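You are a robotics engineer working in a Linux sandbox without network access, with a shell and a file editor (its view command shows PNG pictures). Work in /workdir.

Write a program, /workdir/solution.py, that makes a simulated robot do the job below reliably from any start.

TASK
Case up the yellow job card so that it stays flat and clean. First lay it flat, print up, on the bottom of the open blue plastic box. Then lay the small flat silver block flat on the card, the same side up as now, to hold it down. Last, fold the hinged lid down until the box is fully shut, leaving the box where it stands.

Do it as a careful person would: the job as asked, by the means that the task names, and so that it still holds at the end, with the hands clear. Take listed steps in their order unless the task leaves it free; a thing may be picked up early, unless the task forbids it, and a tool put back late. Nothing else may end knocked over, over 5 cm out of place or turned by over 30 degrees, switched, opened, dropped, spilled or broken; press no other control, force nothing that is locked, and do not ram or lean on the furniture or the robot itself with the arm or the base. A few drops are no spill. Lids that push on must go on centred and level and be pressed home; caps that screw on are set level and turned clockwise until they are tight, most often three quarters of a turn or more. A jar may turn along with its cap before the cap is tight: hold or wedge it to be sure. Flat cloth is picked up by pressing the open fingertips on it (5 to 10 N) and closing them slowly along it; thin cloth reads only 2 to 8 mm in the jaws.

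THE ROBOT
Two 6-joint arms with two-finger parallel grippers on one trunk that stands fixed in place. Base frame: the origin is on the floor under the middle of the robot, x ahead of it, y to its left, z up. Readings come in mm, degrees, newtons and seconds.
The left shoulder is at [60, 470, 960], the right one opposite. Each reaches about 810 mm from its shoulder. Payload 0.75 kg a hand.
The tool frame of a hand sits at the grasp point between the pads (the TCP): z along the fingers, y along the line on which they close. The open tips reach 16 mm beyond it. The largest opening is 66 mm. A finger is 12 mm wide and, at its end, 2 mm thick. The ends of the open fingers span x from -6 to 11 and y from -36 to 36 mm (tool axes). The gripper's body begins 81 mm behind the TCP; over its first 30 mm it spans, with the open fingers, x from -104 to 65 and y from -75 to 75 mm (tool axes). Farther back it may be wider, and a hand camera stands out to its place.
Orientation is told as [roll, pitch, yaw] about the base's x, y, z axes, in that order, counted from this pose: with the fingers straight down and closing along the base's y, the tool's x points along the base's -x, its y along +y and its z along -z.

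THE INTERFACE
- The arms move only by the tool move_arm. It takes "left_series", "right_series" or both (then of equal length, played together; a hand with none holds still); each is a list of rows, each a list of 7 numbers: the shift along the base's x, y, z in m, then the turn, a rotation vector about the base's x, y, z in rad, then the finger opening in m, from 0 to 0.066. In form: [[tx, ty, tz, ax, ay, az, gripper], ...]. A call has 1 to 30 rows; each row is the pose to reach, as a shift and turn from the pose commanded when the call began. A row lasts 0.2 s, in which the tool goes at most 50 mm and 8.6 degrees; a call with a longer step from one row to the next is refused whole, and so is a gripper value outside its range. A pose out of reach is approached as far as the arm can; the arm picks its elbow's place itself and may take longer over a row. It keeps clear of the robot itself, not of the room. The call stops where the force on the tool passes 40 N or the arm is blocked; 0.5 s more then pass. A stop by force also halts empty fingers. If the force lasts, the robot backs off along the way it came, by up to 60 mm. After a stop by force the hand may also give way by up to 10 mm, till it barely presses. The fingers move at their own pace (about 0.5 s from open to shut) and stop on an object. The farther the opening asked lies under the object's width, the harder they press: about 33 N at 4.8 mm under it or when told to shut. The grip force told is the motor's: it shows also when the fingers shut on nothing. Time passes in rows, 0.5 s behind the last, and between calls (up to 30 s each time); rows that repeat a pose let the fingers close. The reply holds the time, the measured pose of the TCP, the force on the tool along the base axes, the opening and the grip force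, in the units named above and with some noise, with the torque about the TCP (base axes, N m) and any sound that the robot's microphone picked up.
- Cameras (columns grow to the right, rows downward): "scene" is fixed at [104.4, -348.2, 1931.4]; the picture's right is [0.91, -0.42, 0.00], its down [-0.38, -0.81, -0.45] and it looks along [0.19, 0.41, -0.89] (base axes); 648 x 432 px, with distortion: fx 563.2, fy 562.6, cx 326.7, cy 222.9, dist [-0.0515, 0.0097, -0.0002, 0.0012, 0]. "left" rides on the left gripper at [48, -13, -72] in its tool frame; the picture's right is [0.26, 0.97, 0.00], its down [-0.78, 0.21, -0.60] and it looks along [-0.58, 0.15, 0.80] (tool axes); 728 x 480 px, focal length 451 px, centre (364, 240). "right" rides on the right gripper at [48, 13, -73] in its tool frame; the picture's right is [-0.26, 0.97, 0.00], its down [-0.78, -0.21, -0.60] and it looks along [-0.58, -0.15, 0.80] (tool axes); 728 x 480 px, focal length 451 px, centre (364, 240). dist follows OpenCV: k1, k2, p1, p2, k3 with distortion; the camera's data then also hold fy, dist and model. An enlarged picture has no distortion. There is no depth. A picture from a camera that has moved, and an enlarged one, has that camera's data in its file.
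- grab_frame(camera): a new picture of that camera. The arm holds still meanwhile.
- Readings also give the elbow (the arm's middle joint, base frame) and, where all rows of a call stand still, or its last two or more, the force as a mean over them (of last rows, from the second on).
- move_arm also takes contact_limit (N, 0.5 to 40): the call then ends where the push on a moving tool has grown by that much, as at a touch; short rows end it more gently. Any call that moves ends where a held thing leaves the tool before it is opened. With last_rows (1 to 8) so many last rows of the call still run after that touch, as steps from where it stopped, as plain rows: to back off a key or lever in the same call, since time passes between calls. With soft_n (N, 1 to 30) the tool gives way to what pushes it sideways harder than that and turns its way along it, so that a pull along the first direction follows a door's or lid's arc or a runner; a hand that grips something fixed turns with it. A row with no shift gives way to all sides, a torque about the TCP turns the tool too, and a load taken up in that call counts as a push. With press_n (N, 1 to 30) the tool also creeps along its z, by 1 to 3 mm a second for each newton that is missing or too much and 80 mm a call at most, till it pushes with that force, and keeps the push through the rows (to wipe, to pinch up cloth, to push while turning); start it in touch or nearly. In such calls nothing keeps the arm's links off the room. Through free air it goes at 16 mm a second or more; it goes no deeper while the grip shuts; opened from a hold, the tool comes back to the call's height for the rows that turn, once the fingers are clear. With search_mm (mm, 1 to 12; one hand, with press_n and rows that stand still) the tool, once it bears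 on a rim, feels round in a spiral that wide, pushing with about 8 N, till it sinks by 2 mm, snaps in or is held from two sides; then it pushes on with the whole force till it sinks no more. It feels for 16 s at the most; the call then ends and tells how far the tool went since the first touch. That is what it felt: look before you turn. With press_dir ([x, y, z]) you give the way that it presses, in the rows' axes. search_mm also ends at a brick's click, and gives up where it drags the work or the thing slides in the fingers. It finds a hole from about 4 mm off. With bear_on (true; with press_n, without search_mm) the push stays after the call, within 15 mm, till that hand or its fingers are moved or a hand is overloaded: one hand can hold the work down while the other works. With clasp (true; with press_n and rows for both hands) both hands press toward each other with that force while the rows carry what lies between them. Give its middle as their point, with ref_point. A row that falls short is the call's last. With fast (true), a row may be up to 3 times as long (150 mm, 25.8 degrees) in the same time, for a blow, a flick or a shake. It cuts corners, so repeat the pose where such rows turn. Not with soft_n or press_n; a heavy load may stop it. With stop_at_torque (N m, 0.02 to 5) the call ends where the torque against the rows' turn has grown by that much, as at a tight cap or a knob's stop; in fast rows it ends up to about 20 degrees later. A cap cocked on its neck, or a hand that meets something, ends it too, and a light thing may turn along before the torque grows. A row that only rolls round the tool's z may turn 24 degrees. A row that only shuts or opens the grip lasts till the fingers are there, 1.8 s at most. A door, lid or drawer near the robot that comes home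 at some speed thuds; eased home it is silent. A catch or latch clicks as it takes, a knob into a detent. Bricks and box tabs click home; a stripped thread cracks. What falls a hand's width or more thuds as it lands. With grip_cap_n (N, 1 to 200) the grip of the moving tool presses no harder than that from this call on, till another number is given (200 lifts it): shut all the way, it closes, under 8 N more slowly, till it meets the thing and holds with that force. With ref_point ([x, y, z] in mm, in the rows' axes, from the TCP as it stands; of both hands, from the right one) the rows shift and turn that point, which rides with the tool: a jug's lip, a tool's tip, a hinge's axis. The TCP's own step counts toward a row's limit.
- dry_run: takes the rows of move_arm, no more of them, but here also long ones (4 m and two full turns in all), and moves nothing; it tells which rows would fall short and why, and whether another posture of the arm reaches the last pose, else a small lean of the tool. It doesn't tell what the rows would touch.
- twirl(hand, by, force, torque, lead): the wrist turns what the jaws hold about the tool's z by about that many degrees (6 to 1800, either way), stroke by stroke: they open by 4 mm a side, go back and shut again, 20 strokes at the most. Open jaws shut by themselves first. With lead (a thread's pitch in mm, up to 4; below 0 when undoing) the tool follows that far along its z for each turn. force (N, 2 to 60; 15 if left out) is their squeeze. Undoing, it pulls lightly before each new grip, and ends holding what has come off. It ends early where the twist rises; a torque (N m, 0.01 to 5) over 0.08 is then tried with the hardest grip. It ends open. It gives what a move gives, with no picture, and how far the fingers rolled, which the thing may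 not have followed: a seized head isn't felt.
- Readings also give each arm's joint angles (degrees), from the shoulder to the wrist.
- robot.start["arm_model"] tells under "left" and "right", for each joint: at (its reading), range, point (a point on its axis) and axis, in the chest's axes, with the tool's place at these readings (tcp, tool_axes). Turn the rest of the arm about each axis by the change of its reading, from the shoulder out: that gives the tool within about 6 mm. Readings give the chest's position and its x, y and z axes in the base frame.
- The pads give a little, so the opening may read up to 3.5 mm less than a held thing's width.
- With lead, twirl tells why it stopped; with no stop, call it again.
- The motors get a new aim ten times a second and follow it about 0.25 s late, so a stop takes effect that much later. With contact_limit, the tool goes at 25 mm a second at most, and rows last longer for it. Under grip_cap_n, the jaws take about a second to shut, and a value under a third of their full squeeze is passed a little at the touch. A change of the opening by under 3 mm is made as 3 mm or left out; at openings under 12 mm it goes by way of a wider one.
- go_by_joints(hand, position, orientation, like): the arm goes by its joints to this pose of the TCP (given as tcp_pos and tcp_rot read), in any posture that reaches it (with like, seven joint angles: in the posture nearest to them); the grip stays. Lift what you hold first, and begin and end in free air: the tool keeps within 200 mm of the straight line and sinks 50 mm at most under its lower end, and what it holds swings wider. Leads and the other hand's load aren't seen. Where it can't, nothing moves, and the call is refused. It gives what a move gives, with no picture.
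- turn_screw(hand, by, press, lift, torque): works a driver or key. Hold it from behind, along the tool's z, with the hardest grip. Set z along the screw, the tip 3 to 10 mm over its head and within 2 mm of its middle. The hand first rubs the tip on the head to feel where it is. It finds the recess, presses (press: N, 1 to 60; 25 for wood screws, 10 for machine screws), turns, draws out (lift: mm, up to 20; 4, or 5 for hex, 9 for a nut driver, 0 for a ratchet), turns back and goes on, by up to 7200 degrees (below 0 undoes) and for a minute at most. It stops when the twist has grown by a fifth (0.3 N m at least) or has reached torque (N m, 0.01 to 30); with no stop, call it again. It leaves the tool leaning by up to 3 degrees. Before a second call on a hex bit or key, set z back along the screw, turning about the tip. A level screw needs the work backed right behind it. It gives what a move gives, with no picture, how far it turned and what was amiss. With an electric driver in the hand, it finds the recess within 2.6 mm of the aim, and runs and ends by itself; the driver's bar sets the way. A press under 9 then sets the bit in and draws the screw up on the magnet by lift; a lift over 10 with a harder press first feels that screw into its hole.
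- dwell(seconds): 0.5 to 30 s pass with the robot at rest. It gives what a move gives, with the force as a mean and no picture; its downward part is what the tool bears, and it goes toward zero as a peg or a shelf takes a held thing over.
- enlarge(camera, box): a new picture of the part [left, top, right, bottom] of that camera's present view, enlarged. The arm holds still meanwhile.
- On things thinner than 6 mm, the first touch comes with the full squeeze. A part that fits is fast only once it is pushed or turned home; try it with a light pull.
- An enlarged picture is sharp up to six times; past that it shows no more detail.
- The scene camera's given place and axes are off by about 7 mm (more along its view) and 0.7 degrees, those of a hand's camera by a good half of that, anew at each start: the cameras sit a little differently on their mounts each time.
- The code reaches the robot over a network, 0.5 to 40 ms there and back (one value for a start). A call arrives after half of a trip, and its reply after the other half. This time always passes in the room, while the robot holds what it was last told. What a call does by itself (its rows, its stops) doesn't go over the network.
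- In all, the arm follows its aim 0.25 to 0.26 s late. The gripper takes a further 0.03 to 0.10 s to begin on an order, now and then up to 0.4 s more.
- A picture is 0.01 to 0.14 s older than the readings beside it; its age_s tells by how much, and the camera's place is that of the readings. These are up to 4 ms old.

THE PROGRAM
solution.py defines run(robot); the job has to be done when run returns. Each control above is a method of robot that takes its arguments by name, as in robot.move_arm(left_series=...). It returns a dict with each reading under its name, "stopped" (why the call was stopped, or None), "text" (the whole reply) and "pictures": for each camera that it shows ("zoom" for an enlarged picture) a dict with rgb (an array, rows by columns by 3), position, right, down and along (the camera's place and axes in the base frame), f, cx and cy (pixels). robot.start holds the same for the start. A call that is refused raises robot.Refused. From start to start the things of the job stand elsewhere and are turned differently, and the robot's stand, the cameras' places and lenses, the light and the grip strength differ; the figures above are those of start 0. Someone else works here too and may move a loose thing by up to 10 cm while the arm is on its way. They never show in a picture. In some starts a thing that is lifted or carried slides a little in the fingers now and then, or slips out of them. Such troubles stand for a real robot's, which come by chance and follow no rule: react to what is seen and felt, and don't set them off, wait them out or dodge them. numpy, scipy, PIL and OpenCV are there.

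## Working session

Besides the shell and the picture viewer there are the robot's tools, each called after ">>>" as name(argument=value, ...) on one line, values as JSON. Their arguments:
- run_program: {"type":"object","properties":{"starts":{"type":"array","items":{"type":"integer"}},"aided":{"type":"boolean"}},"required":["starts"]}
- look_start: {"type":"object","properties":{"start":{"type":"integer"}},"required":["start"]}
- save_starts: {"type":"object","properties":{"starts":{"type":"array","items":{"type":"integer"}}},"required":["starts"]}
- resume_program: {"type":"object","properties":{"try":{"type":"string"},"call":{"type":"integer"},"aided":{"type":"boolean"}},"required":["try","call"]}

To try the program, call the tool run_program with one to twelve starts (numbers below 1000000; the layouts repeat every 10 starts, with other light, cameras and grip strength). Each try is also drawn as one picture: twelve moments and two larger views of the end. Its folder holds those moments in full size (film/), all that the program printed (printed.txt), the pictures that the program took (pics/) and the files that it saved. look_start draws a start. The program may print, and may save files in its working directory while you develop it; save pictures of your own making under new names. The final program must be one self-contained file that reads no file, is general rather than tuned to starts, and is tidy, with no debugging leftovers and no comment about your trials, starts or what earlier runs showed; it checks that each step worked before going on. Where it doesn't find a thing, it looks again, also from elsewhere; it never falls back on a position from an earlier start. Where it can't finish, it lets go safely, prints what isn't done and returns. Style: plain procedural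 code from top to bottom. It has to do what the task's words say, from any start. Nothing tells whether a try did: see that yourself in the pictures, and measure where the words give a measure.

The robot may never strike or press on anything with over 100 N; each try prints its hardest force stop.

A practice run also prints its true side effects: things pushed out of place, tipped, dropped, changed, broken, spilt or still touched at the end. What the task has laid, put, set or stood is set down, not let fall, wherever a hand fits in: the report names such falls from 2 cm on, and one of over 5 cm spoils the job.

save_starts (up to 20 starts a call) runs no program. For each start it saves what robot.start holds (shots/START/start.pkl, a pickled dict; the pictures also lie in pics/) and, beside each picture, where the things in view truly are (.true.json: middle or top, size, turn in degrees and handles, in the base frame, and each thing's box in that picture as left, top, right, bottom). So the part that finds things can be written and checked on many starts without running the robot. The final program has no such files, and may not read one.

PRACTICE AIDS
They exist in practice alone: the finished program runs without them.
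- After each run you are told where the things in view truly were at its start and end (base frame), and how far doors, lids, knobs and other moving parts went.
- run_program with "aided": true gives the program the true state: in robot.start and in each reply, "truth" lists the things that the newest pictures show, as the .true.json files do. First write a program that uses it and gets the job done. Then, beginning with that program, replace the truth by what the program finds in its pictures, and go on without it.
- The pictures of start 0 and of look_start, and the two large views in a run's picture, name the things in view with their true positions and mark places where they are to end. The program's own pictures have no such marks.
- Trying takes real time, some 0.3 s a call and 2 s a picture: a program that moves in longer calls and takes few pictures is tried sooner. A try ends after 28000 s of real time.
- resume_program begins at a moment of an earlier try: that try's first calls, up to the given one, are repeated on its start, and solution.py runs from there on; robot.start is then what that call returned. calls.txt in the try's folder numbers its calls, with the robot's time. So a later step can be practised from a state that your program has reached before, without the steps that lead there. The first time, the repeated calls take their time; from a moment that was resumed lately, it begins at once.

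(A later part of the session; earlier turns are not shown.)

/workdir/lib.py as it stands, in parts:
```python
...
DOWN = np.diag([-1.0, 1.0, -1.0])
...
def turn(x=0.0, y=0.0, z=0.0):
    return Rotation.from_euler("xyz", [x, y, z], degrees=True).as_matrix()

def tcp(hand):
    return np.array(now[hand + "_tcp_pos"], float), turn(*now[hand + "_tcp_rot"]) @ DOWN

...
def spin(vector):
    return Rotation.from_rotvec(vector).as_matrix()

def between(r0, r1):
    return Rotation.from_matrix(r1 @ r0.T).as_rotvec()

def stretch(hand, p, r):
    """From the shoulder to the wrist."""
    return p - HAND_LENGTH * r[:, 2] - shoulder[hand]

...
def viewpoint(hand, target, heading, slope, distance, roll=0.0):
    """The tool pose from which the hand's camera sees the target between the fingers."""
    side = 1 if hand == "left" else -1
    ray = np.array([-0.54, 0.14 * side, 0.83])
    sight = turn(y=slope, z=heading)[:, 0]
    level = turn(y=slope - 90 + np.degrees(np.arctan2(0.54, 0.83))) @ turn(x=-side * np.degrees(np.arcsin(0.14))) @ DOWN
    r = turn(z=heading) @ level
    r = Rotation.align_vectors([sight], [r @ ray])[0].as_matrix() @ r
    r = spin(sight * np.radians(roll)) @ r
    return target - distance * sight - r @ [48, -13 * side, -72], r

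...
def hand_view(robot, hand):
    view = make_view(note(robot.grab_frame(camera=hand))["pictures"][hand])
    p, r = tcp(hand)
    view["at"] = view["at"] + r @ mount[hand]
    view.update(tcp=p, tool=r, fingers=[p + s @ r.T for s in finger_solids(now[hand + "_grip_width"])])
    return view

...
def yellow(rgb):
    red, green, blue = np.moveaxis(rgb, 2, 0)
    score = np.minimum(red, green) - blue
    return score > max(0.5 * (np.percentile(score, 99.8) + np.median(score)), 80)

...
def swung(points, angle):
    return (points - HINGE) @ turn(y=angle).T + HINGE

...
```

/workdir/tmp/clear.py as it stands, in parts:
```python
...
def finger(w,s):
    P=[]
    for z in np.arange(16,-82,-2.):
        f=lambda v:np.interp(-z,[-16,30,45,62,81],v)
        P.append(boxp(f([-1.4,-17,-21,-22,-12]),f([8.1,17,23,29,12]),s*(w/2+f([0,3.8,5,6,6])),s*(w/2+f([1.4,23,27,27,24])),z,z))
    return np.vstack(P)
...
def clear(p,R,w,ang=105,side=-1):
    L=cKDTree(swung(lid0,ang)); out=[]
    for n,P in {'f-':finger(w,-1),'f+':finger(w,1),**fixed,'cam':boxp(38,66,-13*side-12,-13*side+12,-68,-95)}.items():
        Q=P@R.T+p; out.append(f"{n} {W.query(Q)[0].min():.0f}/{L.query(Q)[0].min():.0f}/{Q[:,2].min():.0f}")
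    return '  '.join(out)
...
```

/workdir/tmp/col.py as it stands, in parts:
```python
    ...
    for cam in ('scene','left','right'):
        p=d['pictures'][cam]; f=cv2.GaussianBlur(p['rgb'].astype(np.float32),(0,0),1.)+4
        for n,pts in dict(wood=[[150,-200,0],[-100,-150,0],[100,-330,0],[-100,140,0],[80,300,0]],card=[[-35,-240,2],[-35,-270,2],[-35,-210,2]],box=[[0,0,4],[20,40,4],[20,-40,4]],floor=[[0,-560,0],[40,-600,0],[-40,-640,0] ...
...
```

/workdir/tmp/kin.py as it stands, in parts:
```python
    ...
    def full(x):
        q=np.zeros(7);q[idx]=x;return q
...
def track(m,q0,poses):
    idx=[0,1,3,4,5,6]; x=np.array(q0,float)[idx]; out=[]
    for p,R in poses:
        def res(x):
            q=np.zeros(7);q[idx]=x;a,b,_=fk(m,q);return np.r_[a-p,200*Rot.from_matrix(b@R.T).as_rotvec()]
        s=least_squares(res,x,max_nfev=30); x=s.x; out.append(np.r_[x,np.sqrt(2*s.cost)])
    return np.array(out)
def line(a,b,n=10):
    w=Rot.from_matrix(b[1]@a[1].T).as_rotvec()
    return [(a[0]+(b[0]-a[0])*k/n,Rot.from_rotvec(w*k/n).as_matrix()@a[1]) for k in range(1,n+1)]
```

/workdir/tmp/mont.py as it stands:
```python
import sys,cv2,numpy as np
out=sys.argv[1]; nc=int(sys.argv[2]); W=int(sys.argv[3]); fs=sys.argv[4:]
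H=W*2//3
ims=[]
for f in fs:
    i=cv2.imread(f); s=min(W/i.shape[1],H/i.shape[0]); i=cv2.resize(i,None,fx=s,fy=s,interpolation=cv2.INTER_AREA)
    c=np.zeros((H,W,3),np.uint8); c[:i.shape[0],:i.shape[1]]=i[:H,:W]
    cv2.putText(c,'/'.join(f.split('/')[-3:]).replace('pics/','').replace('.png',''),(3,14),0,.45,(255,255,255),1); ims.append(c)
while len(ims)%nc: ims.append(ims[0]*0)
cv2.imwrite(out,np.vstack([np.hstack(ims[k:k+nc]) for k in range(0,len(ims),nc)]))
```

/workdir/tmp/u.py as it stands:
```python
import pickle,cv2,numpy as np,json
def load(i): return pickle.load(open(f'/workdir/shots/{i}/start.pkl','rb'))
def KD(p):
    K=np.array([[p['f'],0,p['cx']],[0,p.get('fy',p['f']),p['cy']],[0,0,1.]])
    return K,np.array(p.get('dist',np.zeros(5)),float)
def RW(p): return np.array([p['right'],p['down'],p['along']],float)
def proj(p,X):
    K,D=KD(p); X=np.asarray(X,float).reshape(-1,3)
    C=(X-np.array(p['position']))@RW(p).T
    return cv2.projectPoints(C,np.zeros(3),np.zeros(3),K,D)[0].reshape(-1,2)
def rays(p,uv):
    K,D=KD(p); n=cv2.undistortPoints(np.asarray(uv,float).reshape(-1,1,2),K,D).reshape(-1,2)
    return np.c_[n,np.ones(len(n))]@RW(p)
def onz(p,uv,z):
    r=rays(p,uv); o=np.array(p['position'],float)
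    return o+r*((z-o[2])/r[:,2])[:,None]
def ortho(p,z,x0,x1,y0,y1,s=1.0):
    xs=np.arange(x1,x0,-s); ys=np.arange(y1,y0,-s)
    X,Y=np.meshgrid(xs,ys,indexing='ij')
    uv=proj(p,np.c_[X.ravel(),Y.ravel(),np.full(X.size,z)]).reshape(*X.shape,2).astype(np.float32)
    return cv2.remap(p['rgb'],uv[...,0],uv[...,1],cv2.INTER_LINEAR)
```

View /workdir/tmp/a.png

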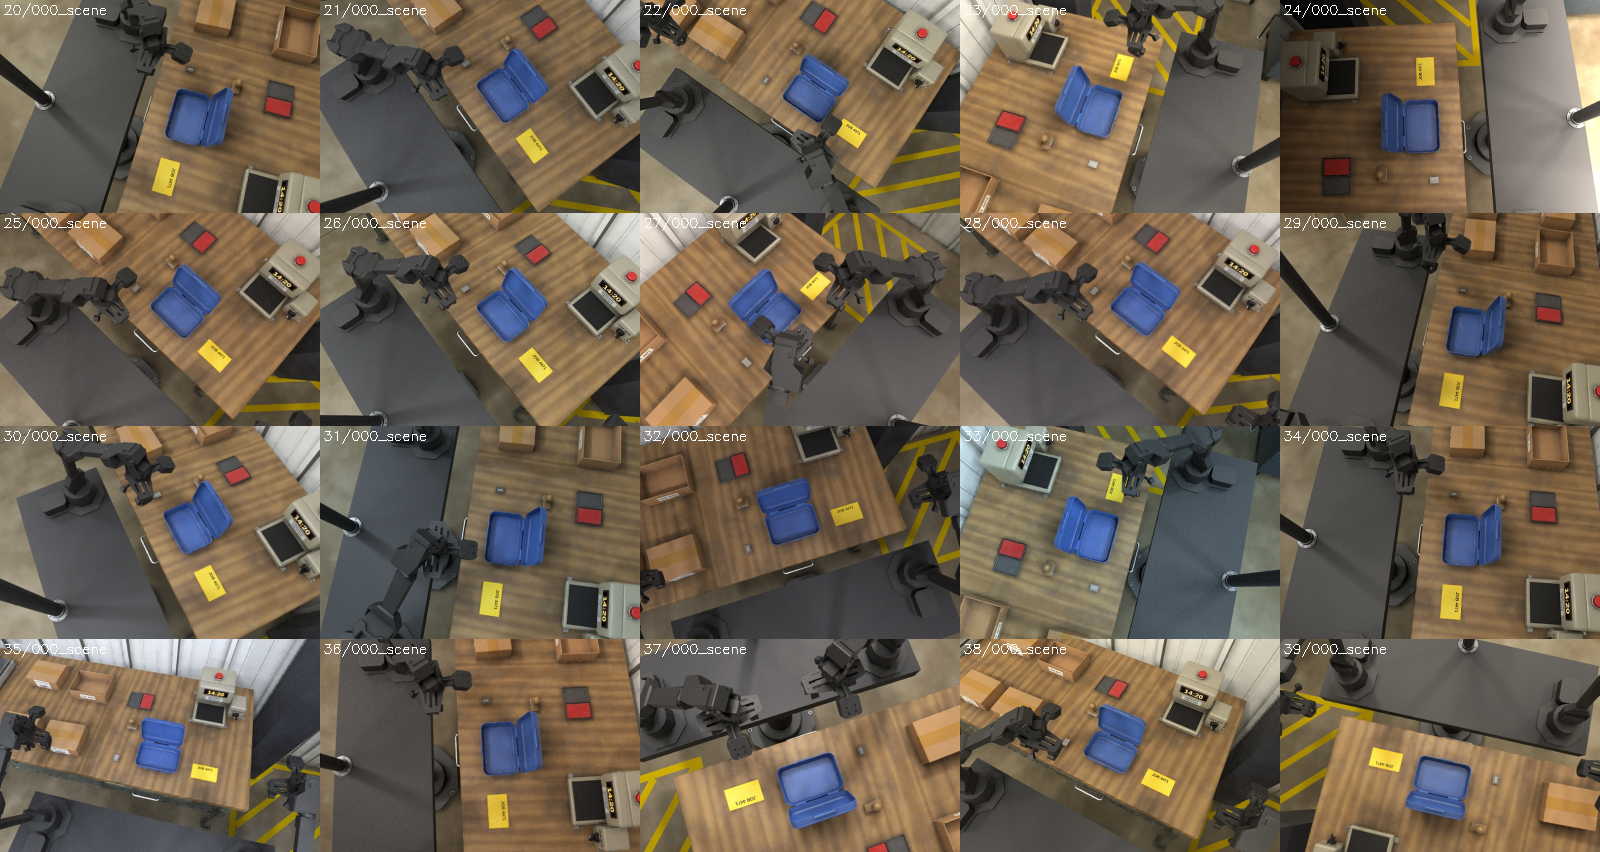

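```bash
cd /workdir && cat > tmp/e.py <<'E'
import sys,pickle; sys.path.insert(0,'.')
from lib import *
T=[]
for run in ('008_start5','008_start3'):
    V,t=pickle.load(open(f'runs/{run}/V.pkl','rb'))
    for v in V[-3:]:
        f=cv2.GaussianBlur(v['rgb'].astype(np.float32),(0,0),1.5)+4
        g=np.clip((np.log(f[...,0]/f[...,1])+.05)*600,0,255).astype(np.uint8)
        T.append(np.vstack([cv2.resize(v['rgb'].astype(np.uint8),(273,180)),cv2.resize(np.dstack([g]*3),(273,180))])); print(v['at'].round(),v['tcp'].round(),t['job card']['centre'])
cv2.imwrite('tmp/a.png',np.hstack(T)[:,:,::-1])
E
python3 tmp/e.py; ls runs/004_start5/pics runs/009_start5/pics | tr '\n' ' '; python3 tmp/mont.py tmp/b.png 4 400 $(ls runs/004_start5/pics/*right.png) $(ls runs/009_start5/pics/*right.png | tail -1) $(ls runs/009_start5/pics/*left.png | sed -n '3p;5p')
```

```text
[ 334. -216. 1126.] [ 370. -217. 1047.] [440.0, -220.0, 901.0]
[ 308. -347. 1196.] [ 344. -348. 1116.] [440.0, -220.0, 901.0]
[ 331. -350. 1206.] [ 359. -352. 1124.] [440.0, -220.0, 901.0]
[ 281. -270. 1133.] [ 318. -270. 1054.] [390.0, -270.0, 901.0]
[ 252. -403. 1195.] [ 288. -402. 1116.] [390.0, -270.0, 901.0]
[ 280. -404. 1212.] [ 310. -406. 1131.] [390.0, -270.0, 901.0]
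runs/004_start5/pics: 000_left.json 000_left.png 000_right.json 000_right.png 000_scene.json 000_scene.png 001_scene.json 001_scene.png 003_right.json 003_right.png 005_right.json 005_right.png 009_right.json 009_right.png 011_scene.json 011_scene.png 013_scene.json 013_scene.png 015_scene.json 015_scene.png 016_right.json 016_right.png 018_scene.json 018_scene.png 020_right.json 020_right.png  runs/009_start5/pics: 023_right.json 023_right.png 025_left.json 025_left.png 028_right.json 028_right.png 036_scene.json 036_scene.png 039_scene.json 039_scene.png 040_left.json 040_left.png 041_scene.json 041_scene.png 044_left.json 044_left.png 045_scene.json 045_scene.png 049_left.json 049_left.png 050_scene.json 050_scene.png 052_left.json 052_left.png 053_scene.json 053_scene.png 056_left.json 056_left.png 057_scene.json 057_scene.png 059_left.json 059_left.png 060_scene.json 060_scene.png 062_left.json 062_left.png 063_scene.json 063_scene.png 067_left.json 067_left.png 068_scene.json 068_scene.png 070_left.json 070_left.png 071_scene.json 071_scene.png 
```

View /workdir/tmp/a.png

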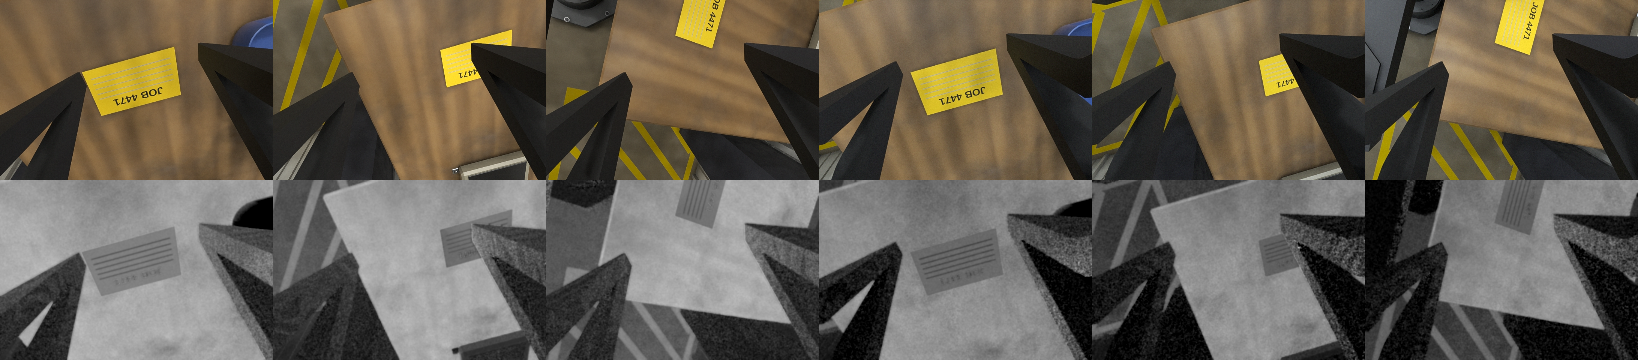

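View /workdir/tmp/b.png

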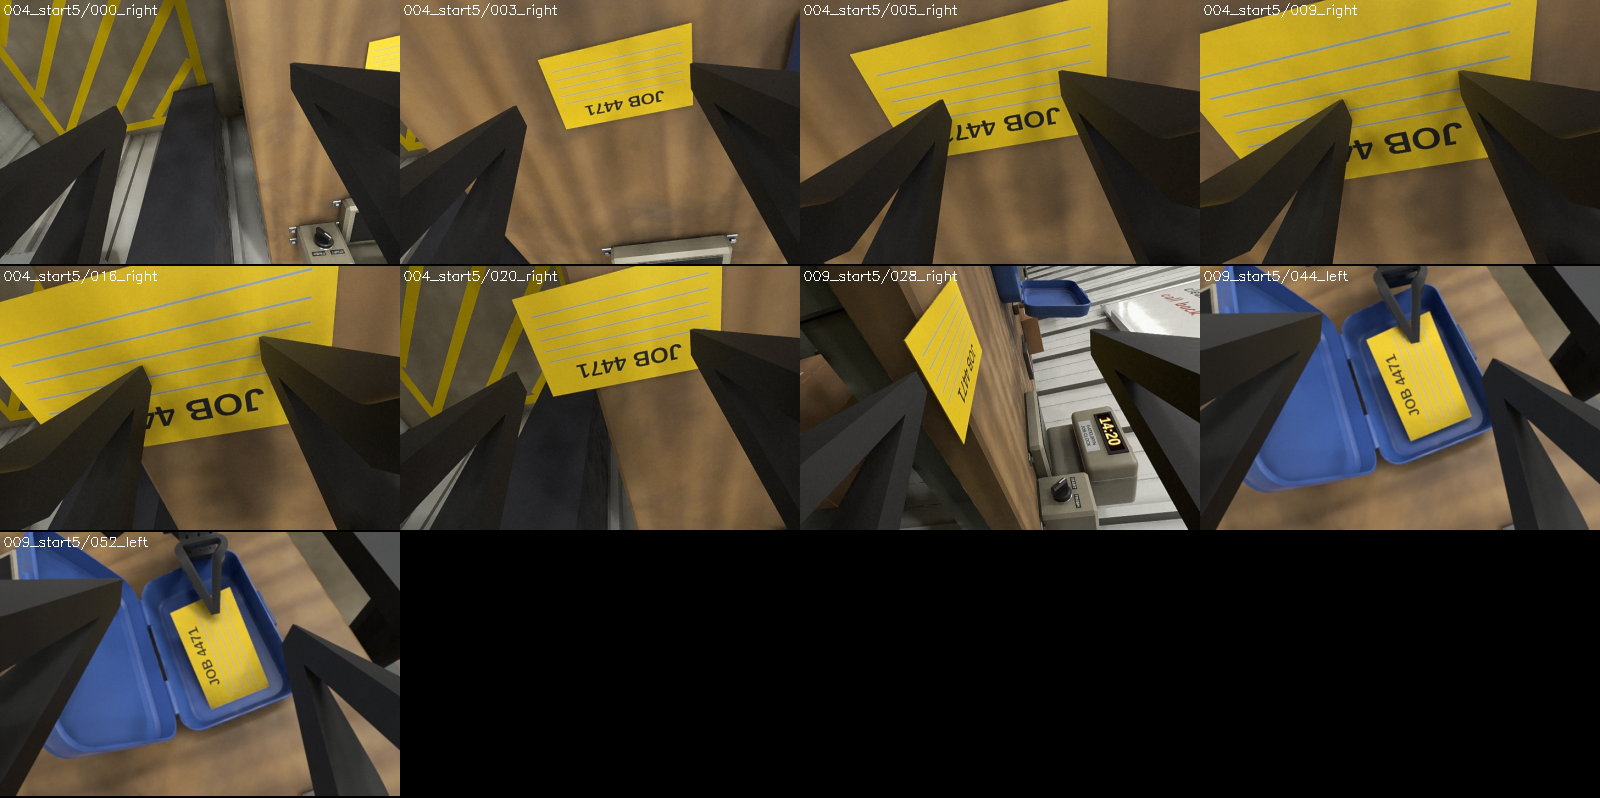

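```bash
cd /workdir && cat > tmp/c2.py <<'E'
import sys; sys.path.insert(0,'tmp')
from clear import *
from u import load; from kin import track
m=load(5)['arm_model']['right']
for gyaw,th,vf,R2,W_ in ((-12,30,76,turn(y=-14)@turn(x=18)@turn(z=-8)@DOWN,((0,27,22,14),(.35,21,20,26),(.7,14,18,46),(1,9,14,66),(1.1,7,8,66))),
   (-12,30,76,turn(y=-14)@turn(x=16)@turn(z=-8)@DOWN,((0,27,22,14),(.4,21,20,30),(.7,15,18,50),(1,9,13,66),(1.1,7,8,66))),
   (5,30,76,turn(y=-14)@turn(x=16)@turn(z=-8)@DOWN,((0,27,22,14),(.4,21,20,30),(.7,15,18,50),(1,9,13,66),(1.1,7,8,66)))):
    G=turn(z=gyaw)@turn(90)@DOWN; u0=-2
    R1=turn(-th)@G; poses=[]
    p=np.array([u0,vf,8])+turn(-th)@[-12,-121,.7]; print('hold',p,clear(p,R1,1.5)); poses.append((p,R1))
    for s,al,d,w in W_:
        R=spin(between(R1,R2)*s)@R1
        C=np.array([u0-12,vf-127*np.cos(np.radians(al)),4+127*np.sin(np.radians(al))])
        p=C-R@[3,-w/2-.08*d,16-d]
        print(s,al,p,clear(p,R,w),'| pitch',round(np.degrees(np.arcsin(R[1,1]))),'up tip',(p+R@[3,w/2,16])); poses.append((p,R))
    for b in ([460,20,900],[410,-30,900],[410,70,900]):
        t=track(m,[42,32,0,86,82,43,-15],[(p+b,R) for p,R in poses]); print(t[0],t[3],t[-1],[round(np.linalg.norm(stretch('right',p+b,R))) for p,R in poses])
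print('lid')
for b in ([460,20,900],[410,-30,900],[410,70,900]):
  for p0 in (-5,-20):
    out=[]
    for a,d in ((105,-60),(105,16),(90,16),(75,16),(55,16),(15,16)):
        R=turn(y=a)@turn(z=-20)@turn(90-np.interp(a,[15,105],[40,p0]))@DOWN
        C=swung(np.array([71-100,-104.8,45.-np.interp(a,[55,105],[0,20])]),a)
        out.append(round(np.linalg.norm(stretch('right',b+C-R@[3,-33,16-d],R))))
    print(b,p0,out)
  for pit in (20,30): print('press',pit,np.linalg.norm(stretch('right',np.array(b)+[-45,0,90],turn(z=50)@turn(y=-pit)@DOWN)), 'block',np.linalg.norm(stretch('left',np.array(b)+[0,15,23],turn(z=-48)@turn(y=-pit)@DOWN)),np.linalg.norm(stretch('left',np.array(b)+[0,15,90],turn(z=-48)@turn(y=-pit)@DOWN)))
E
python3 tmp/c2.py
```

```text
hold [-14. -28.  69.] f- 30/77/59  f+ 49/82/61  rail 22/90/41  bracket 65/34/100  body 58/90/89  cam 56/147/96
0 27 [-10. -28.  67.] f- 23/72/51  f+ 55/79/64  rail 20/85/39  bracket 62/29/97  body 55/86/87  cam 53/142/94 | pitch 30 up tip [ -9. -11.  65.]
0.35 21 [-10. -30.  58.] f- 21/73/35  f+ 52/77/55  rail 31/89/56  bracket 74/28/114  body 66/88/104  cam 55/143/96 | pitch 44 up tip [-9. -9. 56.]
0.7 14 [-10. -26.  46.] f- 18/73/19  f+ 49/74/44  rail 36/91/71  bracket 81/26/124  body 73/88/115  cam 52/143/92 | pitch 58 up tip [-8.  2. 44.]
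1 9 [ -9. -18.  38.] f- 20/74/10  f+ 46/72/32  rail 41/94/83  bracket 90/32/131  body 79/92/122  cam 48/141/88 | pitch 70 up tip [-7. 18. 33.]
1.1 7 [-11. -20.  36.] f- 22/76/11  f+ 43/72/28  rail 46/97/89  bracket 95/37/134  body 82/95/125  cam 48/142/87 | pitch 74 up tip [-8. 16. 29.]
[ 40.  26.  91.  78.  32. -12.   0.] [47. 32. 71. 15. 46. 45.  0.] [51. 42. 52. -2. 67. 57.  0.] [464, 467, 491, 524, 559, 568]
[ 39.  15. 110.  89.  32. -25.   0.] [47. 19. 93. 17. 37. 42.  0.] [52. 26. 79. -2. 55. 58.  0.] [396, 398, 423, 457, 492, 502]
[49. 26. 91. 79. 24. -8.  0.] [55. 33. 69.  9. 45. 56.  0.] [58. 45. 45. -4. 70. 64.  0.] [464, 466, 493, 531, 570, 580]
hold [-14. -28.  69.] f- 30/77/59  f+ 49/82/61  rail 22/90/41  bracket 65/34/100  body 58/90/89  cam 56/147/96
0 27 [-10. -28.  67.] f- 23/72/51  f+ 55/79/64  rail 20/85/39  bracket 62/29/97  body 55/86/87  cam 53/142/94 | pitch 30 up tip [ -9. -11.  65.]
0.4 21 [-10. -28.  58.] f- 23/73/35  f+ 53/77/56  rail 33/90/62  bracket 78/28/119  body 70/89/109  cam 58/145/98 | pitch 47 up tip [-9. -6. 57.]
0.7 15 [ -9. -23.  49.] f- 21/74/21  f+ 50/74/47  rail 38/92/76  bracket 86/27/129  body 77/89/119  cam 55/144/95 | pitch 60 up tip [-7.  6. 47.]
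1 9 [ -9. -18.  37.] f- 22/75/11  f+ 45/71/31  rail 44/95/86  bracket 93/35/133  body 80/93/123  cam 48/141/88 | pitch 72 up tip [-6. 18. 32.]
1.1 7 [-10. -19.  35.] f- 23/76/11  f+ 43/71/26  rail 48/98/91  bracket 97/40/135  body 83/97/126  cam 47/142/86 | pitch 76 up tip [-7. 16. 27.]
[ 40.  26.  91.  78.  32. -12.   0.] [47. 33. 69. 12. 48. 47.  0.] [51. 44. 48. -3. 70. 58.  0.] [464, 467, 498, 530, 565, 574]
[ 39.  15. 110.  89.  32. -25.   0.] [47. 19. 91. 14. 39. 45.  0.] [52. 27. 77. -4. 58. 60.  0.] [396, 398, 431, 463, 498, 508]
[49. 26. 91. 79. 24. -8.  0.] [55. 34. 66.  7. 48. 58.  0.] [59. 48. 41. -5. 74. 65.  0.] [464, 466, 502, 537, 575, 586]
hold [-14. -28.  69.] f- 32/64/59  f+ 47/76/62  rail 26/65/44  bracket 54/1/91  body 60/56/92  cam 63/129/105
0 27 [-12. -27.  66.] f- 23/59/51  f+ 51/77/64  rail 24/62/41  bracket 51/1/88  body 57/53/89  cam 60/126/103 | pitch 30 up tip [-16. -10.  64.]
0.4 21 [-11. -28.  58.] f- 23/66/35  f+ 50/79/56  rail 39/75/66  bracket 73/4/115  body 75/68/114  cam 63/137/106 | pitch 47 up tip [-13.  -6.  56.]
0.7 15 [-10. -23.  49.] f- 21/70/21  f+ 49/76/47  rail 41/85/78  bracket 84/15/127  body 80/79/123  cam 59/141/100 | pitch 60 up tip [-10.   7.  47.]
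1 9 [ -9. -18.  37.] f- 22/75/11  f+ 45/71/31  rail 44/95/86  bracket 93/35/133  body 80/93/123  cam 48/141/88 | pitch 72 up tip [-6. 18. 32.]
1.1 7 [-10. -19.  35.] f- 22/77/11  f+ 43/71/26  rail 47/100/90  bracket 97/43/135  body 81/100/124  cam 46/143/85 | pitch 76 up tip [-6. 16. 27.]
[36. 34. 77. 68. 54. -3.  0.] [46. 35. 65. 18. 54. 42.  0.] [52. 43. 50. -5. 69. 60.  0.] [508, 510, 521, 540, 565, 572]
[ 34.  22.  98.  73.  53. -13.   0.] [46. 21. 89. 20. 45. 38.  0.] [53. 27. 78. -6. 57. 62.  0.] [440, 442, 454, 473, 498, 505]
[44. 33. 79. 69. 47. -0.  0.] [53. 36. 63. 13. 52. 52.  0.] [59. 47. 42. -7. 73. 67.  0.] [502, 503, 521, 545, 575, 584]
lid
[460, 20, 900] -5 [553, 565, 557, 550, 539, 486]
[460, 20, 900] -20 [496, 524, 517, 516, 515, 486]
press 20 579.4226608001037 block 543.9153416832022 566.179000984156
press 30 544.7082054935553 block 509.5024785992198 531.3504084125384
[410, -30, 900] -5 [497, 504, 496, 489, 477, 422]
[410, -30, 900] -20 [441, 462, 455, 454, 453, 422]
press 20 515.623504760129 block 551.2146694725508 573.1948831582464
press 30 480.93175156155405 block 517.0615374474909 538.6029282588296
[410, 70, 900] -5 [521, 541, 534, 529, 521, 479]
[410, 70, 900] -20 [469, 503, 496, 495, 497, 479]
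press 20 594.4640388214777 block 476.4498208947021 501.7162485585414
press 30 560.3342402510173 block 441.8320156089992 466.85759160426414
```

```bash
cd /workdir && cat > main.py <<'E'
"""Case up the job card: card into the box, block onto the card, lid shut.

Lengths are in mm and angles in degrees.  A pose is (position, axes), the axes being the columns
of a rotation matrix.  Things are found by laying their known shapes on colour outlines.
"""
import cv2
import numpy as np
from scipy.optimize import least_squares
from scipy.spatial.transform import Rotation

DOWN = np.diag([-1.0, 1.0, -1.0])
SIDE = {"left": 1, "right": -1}
HAND_LENGTH, REACH = 200.0, 585.0
OPEN = 66.0
FINGER = np.array([[x, y, 16] for x in (-1.4, 8.1) for y in (0, 1.4)]
                  + [[x, y, -30] for x in (-16.8, 16.8) for y in (3.8, 23.1)])
TIP = np.array([3.3, 0.0, 16.0])

CARD = np.array([76.0, 127.0, 2.0])
BLOCK = np.array([25.0, 35.0, 9.0])
# The box's own frame lies under its middle, with x toward the hinge.
TRAY_RINGS = ((60, 96, 20, 0), (63, 98.5, 24, 6), (69.2, 104.8, 24.4, 43))
LID_RINGS = ((69.2, 104.8, 24.4, 45), (65.5, 101, 24, 69), (61, 96.5, 20, 71.5))
HINGE = np.array([71.0, 0.0, 45.0])
FLOOR, RIM, LID_TOP, WIDE_OPEN = 4.0, 43.0, 71.5, 105.0

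now = {}
sounds = []
opening = {"left": OPEN, "right": OPEN}
mount = {"left": (np.zeros(3), 0.0), "right": (np.zeros(3), 0.0)}


def check(condition, trouble):
    if not condition:
        raise RuntimeError(trouble)


# Geometry

def turn(x=0.0, y=0.0, z=0.0):
    return Rotation.from_euler("xyz", [x, y, z], degrees=True).as_matrix()


def spin(vector):
    return Rotation.from_rotvec(vector).as_matrix()


def between(start, end):
    return Rotation.from_matrix(end @ start.T).as_rotvec()


def aligned(axes, direction, target):
    """The axes after the shortest turn that brings direction onto target."""
    return Rotation.align_vectors([target], [direction])[0].as_matrix() @ axes


def wrap(angle, period=180):
    return (angle + period / 2) % period - period / 2


def tilt(axes):
    return np.degrees(np.arccos(min(axes[2, 2], 1.0)))


def cuboid(size):
    return np.array([[x, y, z] for x in (-0.5, 0.5) for y in (-0.5, 0.5) for z in (0, 1)]) * size


def rounded(rings):
    """The corners of stacked rounded rectangles, each given as (half x, half y, radius, z)."""
    return np.array([[sx * (a - r + r * np.cos(t)), sy * (b - r + r * np.sin(t)), z] for a, b, r, z in rings
                     for t in np.linspace(0, np.pi / 2, 5) for sx in (1, -1) for sy in (1, -1)])


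def swung(points, angle):
    return (points - HINGE) @ turn(y=angle).T + HINGE


# Moving

def tcp(hand):
    return np.array(now[hand + "_tcp_pos"], float), turn(*now[hand + "_tcp_rot"]) @ DOWN


def shoulder(hand):
    return np.add(now["chest position"], now["arm_model"][hand]["point"][1])


def follow(robot, hand, path, step=35.0, swing=7.0, **options):
    """Go through the poses in straight lines, each kept within the arm's reach."""
    poses = [tcp(hand)]
    for end, end_axes in path:
        wrist = end - HAND_LENGTH * end_axes[:, 2] - shoulder(hand)
        end = end - wrist * max(0.0, 1 - REACH / np.linalg.norm(wrist))
        start, axes = poses[-1]
        twist = between(axes, end_axes)
        count = int(max(np.linalg.norm(end - start) / step, np.degrees(np.linalg.norm(twist)) / swing)) + 1
        poses += [(start + (end - start) * k / count, spin(twist * k / count) @ axes) for k in range(1, count + 1)]
    for first in range(0, len(poses) - 1, 30):
        start, axes = poses[first]
        rows = [[*(p - start) / 1000, *between(axes, r), opening[hand] / 1000] for p, r in poses[first + 1:first + 31]]
        now.update(robot.move_arm(**{hand + "_series": np.array(rows).tolist()}, **options))
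        sounds.extend(line for line in now["text"].splitlines() if line.startswith("heard"))
        check(not now["stopped"], now["stopped"])
        if "short by" in now["text"]:
            break
    return poses[-1]


def move(robot, hand, *path, within=6.0, step=35.0):
    """Follow the poses, then make up for what the soft joints leave of the way."""
    end, axes = follow(robot, hand, path, step)
    for _ in range(3):
        p, r = tcp(hand)
        if max(np.linalg.norm(end - p), 100 * np.linalg.norm(between(r, axes))) < within:
            break
        follow(robot, hand, [(end, axes)], step)


def shift(robot, hand, by, **options):
    p, r = tcp(hand)
    move(robot, hand, (p + by, r), **options)


def grip(robot, hand, width):
    opening[hand] = width
    follow(robot, hand, [tcp(hand)] * 4)
    return now[hand + "_grip_width"]


def holding(hand):
    return opening[hand] == 0 and now[hand + "_grip_width"] > 0.6


def press(robot, hand, force, rows=5):
    """Sink and bear down with this force; gives how far the tool sank."""
    p, r = tcp(hand)
    follow(robot, hand, [(p, r)] * rows, press_n=force, press_dir=[0, 0, -1])
    return p[2] - tcp(hand)[0][2]


def touch_down(robot, hand, force):
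    for _ in range(6):
        if press(robot, hand, force) < 1.5:
            return
    check(False, "the hand found nothing to rest on")


def park(robot, hand):
    """Rise clear of the things and wait beside them."""
    home = shoulder(hand) + [240, -60 * SIDE[hand], 190]
    shift(robot, hand, [0, 0, max(0.0, home[2] - 30 - tcp(hand)[0][2])], within=30)
    opening[hand] = OPEN
    move(robot, hand, (home, DOWN), within=30)


def viewpoint(hand, target, heading, slope, distance, roll=0.0):
    """The tool pose from which the hand's camera sees the target between the fingers."""
    ray = np.array([-0.54, 0.14 * SIDE[hand], 0.83])
    sight = turn(y=slope, z=heading)[:, 0]
    axes = turn(y=slope - 57, z=heading) @ DOWN
    axes = spin(sight * np.radians(roll)) @ aligned(axes, axes @ ray, sight)
    return target - distance * sight - axes @ [48, -13 * SIDE[hand], -72], axes


# Pictures

def pixels(view, points):
    local = (points - view["at"]) @ view["axes"].T
    return local[..., :2] / np.maximum(local[..., 2:], 5.0) * view["f"] + view["centre"]


def on_plane(view, points, height):
    rays = np.c_[(points - view["centre"]) / view["f"], np.ones(len(points))] @ view["axes"]
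    return view["at"] + rays * ((height - view["at"][2]) / np.minimum(rays[:, 2], -0.05))[:, None]


def sample(image, points):
    """The image's values at these pixels (rows by columns by 2), 0 beyond its border."""
    return cv2.remap(image.astype(np.float32), points.astype(np.float32), None, cv2.INTER_LINEAR)


def grown(mask, by):
    return cv2.dilate(mask.astype(np.uint8), np.ones((2 * by + 1, 2 * by + 1), np.uint8)) > 0


def silhouette(view, solids):
    mask = np.zeros(view["rgb"].shape[:2], np.uint8)
    for solid in solids:
        cv2.fillConvexPoly(mask, cv2.convexHull(np.clip(pixels(view, solid), -9000, 9000).round().astype(np.int32)), 1)
    return mask > 0


def calibrate(view):
    """The camera's offset on its mount that lays the finger model on the dark fingers, and its score."""
    light = np.log(view["rgb"].max(2) + 10)
    spots, normals = [], []
    for solid in view["fingers"]:
        flat = pixels(view, solid)
        hull = cv2.convexHull(flat.astype(np.float32), returnPoints=False).ravel()
        for a, b in zip(hull, np.roll(hull, -1)):
            (du, dv), (near, far) = flat[b] - flat[a], sorted((a, b))
            if near < 4 and np.hypot(du, dv) > 12:
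                shares = np.linspace(0.1, 0.9, 10) if far < 4 else np.linspace(0.02, 0.55, 16)
                spots += [solid[near] + share * (solid[far] - solid[near]) for share in shares]
                normals += [np.array([dv, -du]) / np.hypot(du, dv)] * len(shares)
    best = np.zeros(3)
    for pitch, count, reach in ((1.25, 12, 5.0), (0.4, 5, 2.5), (0.12, 5, 1.5)):
        offsets = best + pitch * np.mgrid[(slice(-count, count + 1),) * 3].reshape(3, -1).T
        flat = pixels(view, np.array(spots) - (offsets @ view["tool"].T)[:, None])
        contrast = sample(light, flat + reach * np.array(normals)) - sample(light, flat - reach * np.array(normals))
        score = np.tanh(contrast / 0.5).mean(1)
        best = offsets[score.argmax()]
    return best, score.max()


def make_view(picture):
    """A picture without distortion, with its camera and its colour masks."""
    rgb, f, cx, cy = (picture[key] for key in ("rgb", "f", "cx", "cy"))
    if "dist" in picture:
        lens, ideal = (np.array([[f, 0, cx], [0, fy, cy], [0, 0, 1]]) for fy in (picture["fy"], f))
        rgb = cv2.undistort(rgb, lens, np.array(picture["dist"]), None, ideal)
    rgb = cv2.GaussianBlur(rgb.astype(np.float32), (0, 0), 1.0)
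    red, green, blue = np.log(np.moveaxis(rgb, 2, 0) + 6)
    yellowish = (2 * green - red - blue > 0.42) & (green - blue > 0.45) & (rgb[..., 1] > 50)
    brown = (red - blue > 0.2) & (red - green > 0.08) & (rgb[..., 0] > 40) & ~yellowish
    warmth = red - blue - (np.median((red - blue)[brown]) if brown.mean() > 0.02 else 0.6)
    redness = red - green - (np.median((red - green)[brown]) if brown.mean() > 0.02 else 0.25)
    gold = rgb[..., 1] - rgb[..., 2]
    middle = (cv2.dilate(gold, np.ones((7, 7))) + cv2.erode(gold, np.ones((7, 7)))) / 2
    position = np.array(picture["position"], float)
    return {"rgb": rgb, "f": f, "centre": np.array([cx, cy]), "at": position, "pivot": position, "gold": gold,
            "axes": np.array([picture[key] for key in ("right", "down", "along")], float), "warmth": warmth,
            "free": np.ones(gold.shape, bool), "blue": (warmth < -0.8) & (blue - green > 0.15),
            "wood": (redness > -0.1) & (warmth > -0.3) & (rgb[..., 0] > 30) & ~yellowish,
            "yellow": ~grown(~yellowish, 2) | (grown(yellowish, 1) & (gold > middle))}


def look(robot, camera):
    now.update(robot.grab_frame(camera=camera))
    view = make_view(now["pictures"][camera])
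    if camera in SIDE:
        p, r = tcp(camera)
        fingers = [(FINGER + [0, now[camera + "_grip_width"] / 2, 0]) * [1, side, 1] @ r.T + p for side in (1, -1)]
        view.update(pivot=p, tool=r, fingers=fingers)
        if mount[camera][1] < 0.75 and opening[camera] == OPEN:
            mount[camera] = max(mount[camera], calibrate(view), key=lambda result: result[1])
        view["at"] = view["at"] + r @ mount[camera][0]
        view["free"] = ~grown(silhouette(view, [np.vstack([f, 1.5 * f[4:] - 0.5 * f[:4]]) for f in fingers]), 7)
    return view


def seen_from(view, thing):
    """The same view in the thing's own frame."""
    return {**view, "at": (view["at"] - thing["origin"]) @ thing["axes"], "axes": view["axes"] @ thing["axes"]}


# Finding things

def outline(mask, usable):
    mask = cv2.morphologyEx(mask.astype(np.uint8), cv2.MORPH_OPEN, np.ones((3, 3), np.uint8))
    contours = cv2.findContours(mask, cv2.RETR_EXTERNAL, cv2.CHAIN_APPROX_NONE)[0]
    points = np.vstack([c[:, 0] for c in contours if len(c) > 24] + [np.zeros((0, 2), int)])
    inner = (points > 3).all(1) & (points < np.array(mask.shape[::-1]) - 4).all(1)
    return points[inner & usable[points[:, 1], points[:, 0]]].astype(float)


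def outside(view, solids, points):
    """How many pixels each point lies outside the silhouette of the convex solids."""
    result = np.full(len(points), np.inf)
    for solid in solids:
        flat = pixels(view, solid)
        hull = flat[cv2.convexHull(flat.astype(np.float32), returnPoints=False).ravel()]
        edge = np.roll(hull, -1, 0) - hull
        normal = edge[:, ::-1] * [1, -1] / (np.linalg.norm(edge, axis=1)[:, None] + 1e-9)
        result = np.minimum(result, (points @ normal.T - (hull * normal).sum(1)).max(1))
    return result


def fit(view, mask, points, solids, place, yaw, lean=(0.0, 0.0), give=(20.0, 3.0, 3.0)):
    """Lay the solids on the outline points, starting from this place and yaw.

    The hand truly leans some degrees from its reading, so the view may turn about its pivot.
    "place" and "yaw" hold with that lean undone, "origin" and "axes" in the view as given.
    "match" tells how much of the outline is seen and how well the mask fills it.
    """
    def posed(x):
        return [view["pivot"] + (s @ turn(z=x[3]).T + x[:3] - view["pivot"]) @ turn(x[4], x[5]) for s in solids]

    def misfit(x, scale):
        gap = (outside(view, posed(x), some) + 0.5) / scale
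        return np.r_[np.sign(gap) * np.sqrt(np.log1p(gap ** 2)), 3 * (x - start)[[2, 4, 5]] / give]

    x = start = np.r_[place, yaw, lean]
    size = np.ptp(pixels(view, np.vstack(posed(x))), axis=0).max()
    points = points[np.abs(outside(view, posed(x), points)) < 0.3 * size]
    if len(points) < 25:
        return {"match": 0.0}
    some = points[::1 + len(points) // 300]
    for scale in (size / 10, size / 40 + 1, 1.2):
        x = least_squares(misfit, x, args=(scale,), max_nfev=30).x
    border = cv2.arcLength(cv2.convexHull(pixels(view, np.vstack(posed(x))).astype(np.float32)), True)
    seen = (np.abs(outside(view, posed(x), points) + 0.5) < 1.8).sum() / (0.9 * border)
    inside = silhouette(view, posed(x)) & view["free"]
    level = turn(x[4], x[5]).T
    return {"place": x[:3], "yaw": x[3], "level": level, "axes": level @ turn(z=x[3]),
            "origin": view["pivot"] + level @ (x[:3] - view["pivot"]),
            "match": min(seen, 1.0) * (mask & inside).sum() / (inside.sum() + 1)}


def best_of(fits, least):
    return max((thing for thing in fits if thing["match"] > least), key=lambda thing: thing["match"], default=None)


def patches(view, mask, height, smallest, largest):
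    """Middle, yaw and size of the mask's patches, taken to lie at this height, with an area in the range."""
    found = []
    for contour in cv2.findContours(mask.astype(np.uint8), cv2.RETR_EXTERNAL, cv2.CHAIN_APPROX_SIMPLE)[0]:
        flat = on_plane(view, contour[:, 0].astype(float), height)[:, :2].astype(np.float32)
        middle, size, angle = cv2.minAreaRect(flat)
        if smallest < cv2.contourArea(flat) < largest and min(size) > 0.4 * smallest ** 0.5:
            found.append((np.r_[middle, height], wrap(angle if size[0] < size[1] else angle + 90), sorted(size)))
    return found


def see_box(view, height, box=None, angles=(WIDE_OPEN,)):
    points = outline(view["blue"], view["free"] & grown(~grown(~view["wood"], 1), 6))
    mask = view["blue"] | view["yellow"]
    guesses = [(box["place"], box["yaw"])] if box else []
    for middle, _, _ in patches(view, grown(view["blue"], 3), height + 50, 12000, 250000):
        guesses += [(middle - turn(z=yaw) @ [35, 0, 50], yaw) for yaw in (0, -40, 40)]
    fits = []
    for place, yaw in guesses:
        for angle in angles:
            solids = [rounded(TRAY_RINGS), swung(rounded(LID_RINGS), angle)]
            fits.append({**fit(view, mask, points, solids, place, yaw, give=(40.0, 3.0, 3.0)), "angle": angle})
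        if best_of(fits, 0.6):
            break
    return best_of(fits, 0.3)


def see_card(view, height, card=None):
    points = outline(view["yellow"], view["free"])
    guesses = [(card["place"], card["yaw"])] if card else []
    guesses += [(middle, yaw) for middle, yaw, _ in patches(view, view["yellow"], height, 3000, 20000)]
    return best_of([fit(view, view["yellow"], points, [cuboid(CARD)], *guess) for guess in guesses], 0.3)


def see_card_in(view, box, height, pitch):
    """The card's own pose in the box's frame; it is expected about this high and pitched this much."""
    inner = seen_from(view, box)
    points = outline(view["yellow"], view["free"])
    return best_of([fit({**inner, "pivot": middle}, view["yellow"], points, [cuboid(CARD)], middle, yaw, (pitch, 0), (40.0, 15.0, 15.0))
                    for middle, yaw, _ in patches(inner, view["yellow"], height, 3000, 20000)
                    if np.abs(middle[:2]).max() < 170], 0.4)


def see_block(view, height):
    """The block's top, which is a grey patch on the wood; its sides mirror the wood."""
    grey = (view["warmth"] < -0.22) & view["free"]
    fits = []
    for middle, yaw, size in patches(view, grey, height + BLOCK[2], 450, 1700):
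        if np.abs(np.log(size / BLOCK[:2])).max() < 0.35:
            top = [cuboid([*BLOCK[:2], 0.01])]
            patch = silhouette(view, [cuboid([*size, 0.01]) @ turn(z=yaw).T + middle])
            mask = view["warmth"] < np.median(view["warmth"][patch]) / 2
            around = grown(patch, 8) & ~grown(patch, 3) & view["free"]
            block = fit(view, mask, outline(mask & grown(patch, 4), view["free"]), top, middle, yaw)
            block["match"] *= view["wood"][around].mean() * np.exp(-abs(np.log(size[1] / size[0] * BLOCK[0] / BLOCK[1])))
            fits.append(block)
    return best_of(fits, 0.4)


def see_edge(view, card):
    """A point on the bench's right edge, abreast of the card, and the edge's yaw.

    Where the edge is out of sight, the point is as far as the bench is seen and the yaw is None.
    """
    ahead, out = np.arange(-110, 111, 4.0), np.arange(-20, 450, 1.0)
    grid = np.stack(np.broadcast_arrays(ahead[:, None], -out, 0.0), axis=-1)
    flat = pixels(view, card["origin"] + grid @ card["level"].T)
    covered = grown(silhouette(view, [cuboid(CARD) @ card["axes"].T + card["origin"]]), 5)
    known = sample(view["free"] & ~covered, flat) > 0.99
    votes = np.where(sample(view["wood"], flat) > 0.5, 1, -1) * known
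    ends = np.cumsum(votes, axis=1).argmax(1)
    clear = np.array([votes[k, max(end - 7, 0):end + 1].sum() - votes[k, end + 1:end + 13].sum() >= 17
                      for k, end in enumerate(ends)])
    if clear.sum() >= 8:
        lines = [(offset, slope) for slope in np.linspace(-0.3, 0.3, 31)
                 for offset in out[ends[clear]] - slope * ahead[clear]]
        on_line = max((clear & (np.abs(out[ends] - offset - slope * ahead) < 2.5) for offset, slope in lines), key=np.sum)
        if np.ptp(ahead[on_line]) >= 40 and on_line.sum() >= max(8, 0.6 * clear.sum()):
            slope, offset = np.polyfit(ahead[on_line], out[ends[on_line]], 1)
            return card["place"] - [0, offset, 0], -np.degrees(np.arctan(slope))
    return card["place"] - [0, np.median(out[ends]), 0], None


def search(robot, name, see, height):
    """Find a thing in the scene camera, or else with the hands' cameras from places along the bench."""
    thing = see(look(robot, "scene"), height)
    for hand, ahead, inward in [(hand, *spot) for spot in ((380, 220), (380, 420), (480, 250), (380, 40)) for hand in SIDE]:
        if thing:
            break
        target = np.r_[shoulder(hand)[:2] + [ahead, -inward * SIDE[hand]], height]
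        move(robot, hand, viewpoint(hand, target, -35 * SIDE[hand], 55, 420), within=30)
        thing = see(look(robot, hand), height)
        park(robot, hand)
    check(thing, f"the {name} is not to be seen")
    return thing


def find_box(robot):
    return search(robot, "box", lambda view, height: see_box(view, height, angles=(WIDE_OPEN, 80, 0)), shoulder("left")[2] - 50)


def observe(robot, box, angles=(WIDE_OPEN,)):
    """The left camera's view and the box in it."""
    view = look(robot, "left")
    box = see_box(view, box["place"][2], box, angles)
    check(box, "the left camera lost sight of the box")
    return view, box


def oversee(robot, box):
    """Bring the left camera over the box, at the side that the right hand leaves free."""
    for _ in range(3):
        expected = box["place"]
        axes = turn(z=box["yaw"])
        move(robot, "left", viewpoint("left", expected + axes @ [20, 0, 25], box["yaw"] - 80, 65, 330, -130), within=12)
        view, box = observe(robot, box)
        if np.linalg.norm(box["place"] - expected) < 40:
            break
    return view, box


# The card

def drag(robot, card, goal, goal_yaw):
    """Slide the card with two fingertips pressed on it, unless it turns out to lie elsewhere."""
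    twist = wrap(goal_yaw - card["yaw"])
    axes = card["level"] @ turn(z=goal_yaw - twist / 2) @ DOWN
    spot = turn(z=goal_yaw - twist) @ [0, 15, CARD[2]] - axes @ TIP
    opening["right"] = 44.0
    for height in (45, 10, 0):
        if height:
            move(robot, "right", (card["place"] + spot + [0, 0, height], axes), within=4 + height / 10)
        else:
            press(robot, "right", 5)
        seen = see_card(look(robot, "right"), card["place"][2], card)
        if not seen or np.linalg.norm((seen["place"] - card["place"])[:2]) > 15:
            break
        card = seen
    else:
        p, r = tcp("right")
        end = np.r_[(goal + turn(z=twist) @ (p - card["place"]))[:2], p[2]]
        follow(robot, "right", [(end, turn(z=twist) @ r)], 12, 4, press_n=5)
        card = {**card, "place": goal, "yaw": goal_yaw}
    shift(robot, "right", [0, 0, 60], within=15)
    opening["right"] = OPEN
    return seen if seen and height else card


def slide_to_edge(robot, card):
    """Slide the card until one end stands out over the bench's right edge."""
    for _ in range(9):
        move(robot, "right", viewpoint("right", card["place"] + [0, -55, 0], -60, 70, 300), within=12)
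        view, expected = look(robot, "right"), card["place"]
        card = see_card(view, expected[2], card)
        check(card, "the right camera lost sight of the card")
        if np.linalg.norm(card["place"] - expected) > 40:
            continue
        edge, edge_yaw = see_edge(view, card)
        along, inward, _ = turn(z=edge_yaw or 0.0).T
        overhang = CARD[1] / 2 - (card["place"] - edge) @ inward
        easy = np.clip(edge[0], *(shoulder("right")[0] + np.array([320, 400])))
        if edge_yaw is None:
            check(overhang < -40, "the bench's edge is not to be seen")
        elif 30 < overhang < 48 and abs(wrap(card["yaw"] - edge_yaw)) < 8 and abs(easy - edge[0]) < 25:
            return {**card, "yaw": wrap(card["yaw"])}
        wanted = 0 if edge_yaw is None else 38
        card = drag(robot, card, edge + along * (easy - edge[0]) + inward * (CARD[1] / 2 - wanted), edge_yaw or 0.0)
    check(False, "the card does not come to the bench's edge")


def take_card(robot, card):
    """Pinch the overhanging end by its faces, with the hand level, and lift it."""
    level = turn(x=90) @ DOWN
    move(robot, "right", (card["place"] + [-15, -70, 130], turn(x=45) @ DOWN), (card["place"] + [-15, -115, 60], level))
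    seen = see_card(look(robot, "right"), card["place"][2], card)
    check(seen and np.linalg.norm(seen["place"] - card["place"]) < 25, "the card is no longer at the edge")
    frame = turn(z=wrap(seen["yaw"]))
    axes = seen["level"] @ frame @ turn(z=-12) @ level
    hold = seen["place"] + frame @ [-12, 7 - CARD[1] / 2, 2]
    move(robot, "right", (hold - 42 * axes[:, 2], axes), within=3)
    move(robot, "right", (hold, axes), within=2, step=15)
    width = grip(robot, "right", 0)
    if not 0.6 < width < 4:
        grip(robot, "right", OPEN)
        shift(robot, "right", -50 * axes[:, 2])
        check(False, "the fingers missed the card")
    shift(robot, "right", [0, 0, 25], step=15, within=10)
    return seen["level"] @ frame


def fingertip_on(view, card, axes):
    """Where the upper fingertip lies on the held card: the notch that it makes in the yellow."""
    spots = np.array([[u, v, CARD[2]] for u in range(-34, 19) for v in range(-58, -24)]) @ card["axes"].T + card["origin"]
    dark, light = (sample(view["gold"], pixels(view, spots[:, None] + np.array(steps) @ axes.T[[0, 2]])).mean(1) for steps in (
        [(0, -1.5), (-3, -1.5), (3, -1.5), (-4, -5), (4, -5)], [(0, 1.5), (-4, 1.5), (4, 1.5), (-7.5, -2), (7.5, -2), (-9, -5), (9, -5)]))
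    return spots[(light - dark).argmax()]


def see_held_card(robot, box, height, pitch):
    """The box, and in its frame the held card and the right tool's true pose."""
    view, box = observe(robot, box)
    card = see_card_in(view, box, height, pitch)
    check(card and holding("right"), "the card is not seen in the fingers")
    axes = turn(z=-box["yaw"]) @ tcp("right")[1]
    axes = aligned(axes, axes[:, 1], card["axes"][:, 2])
    return box, card, (fingertip_on(seen_from(view, box), card, axes) - axes @ (TIP + [0, 1, 0]), axes)


def lay_card(robot, box, frame):
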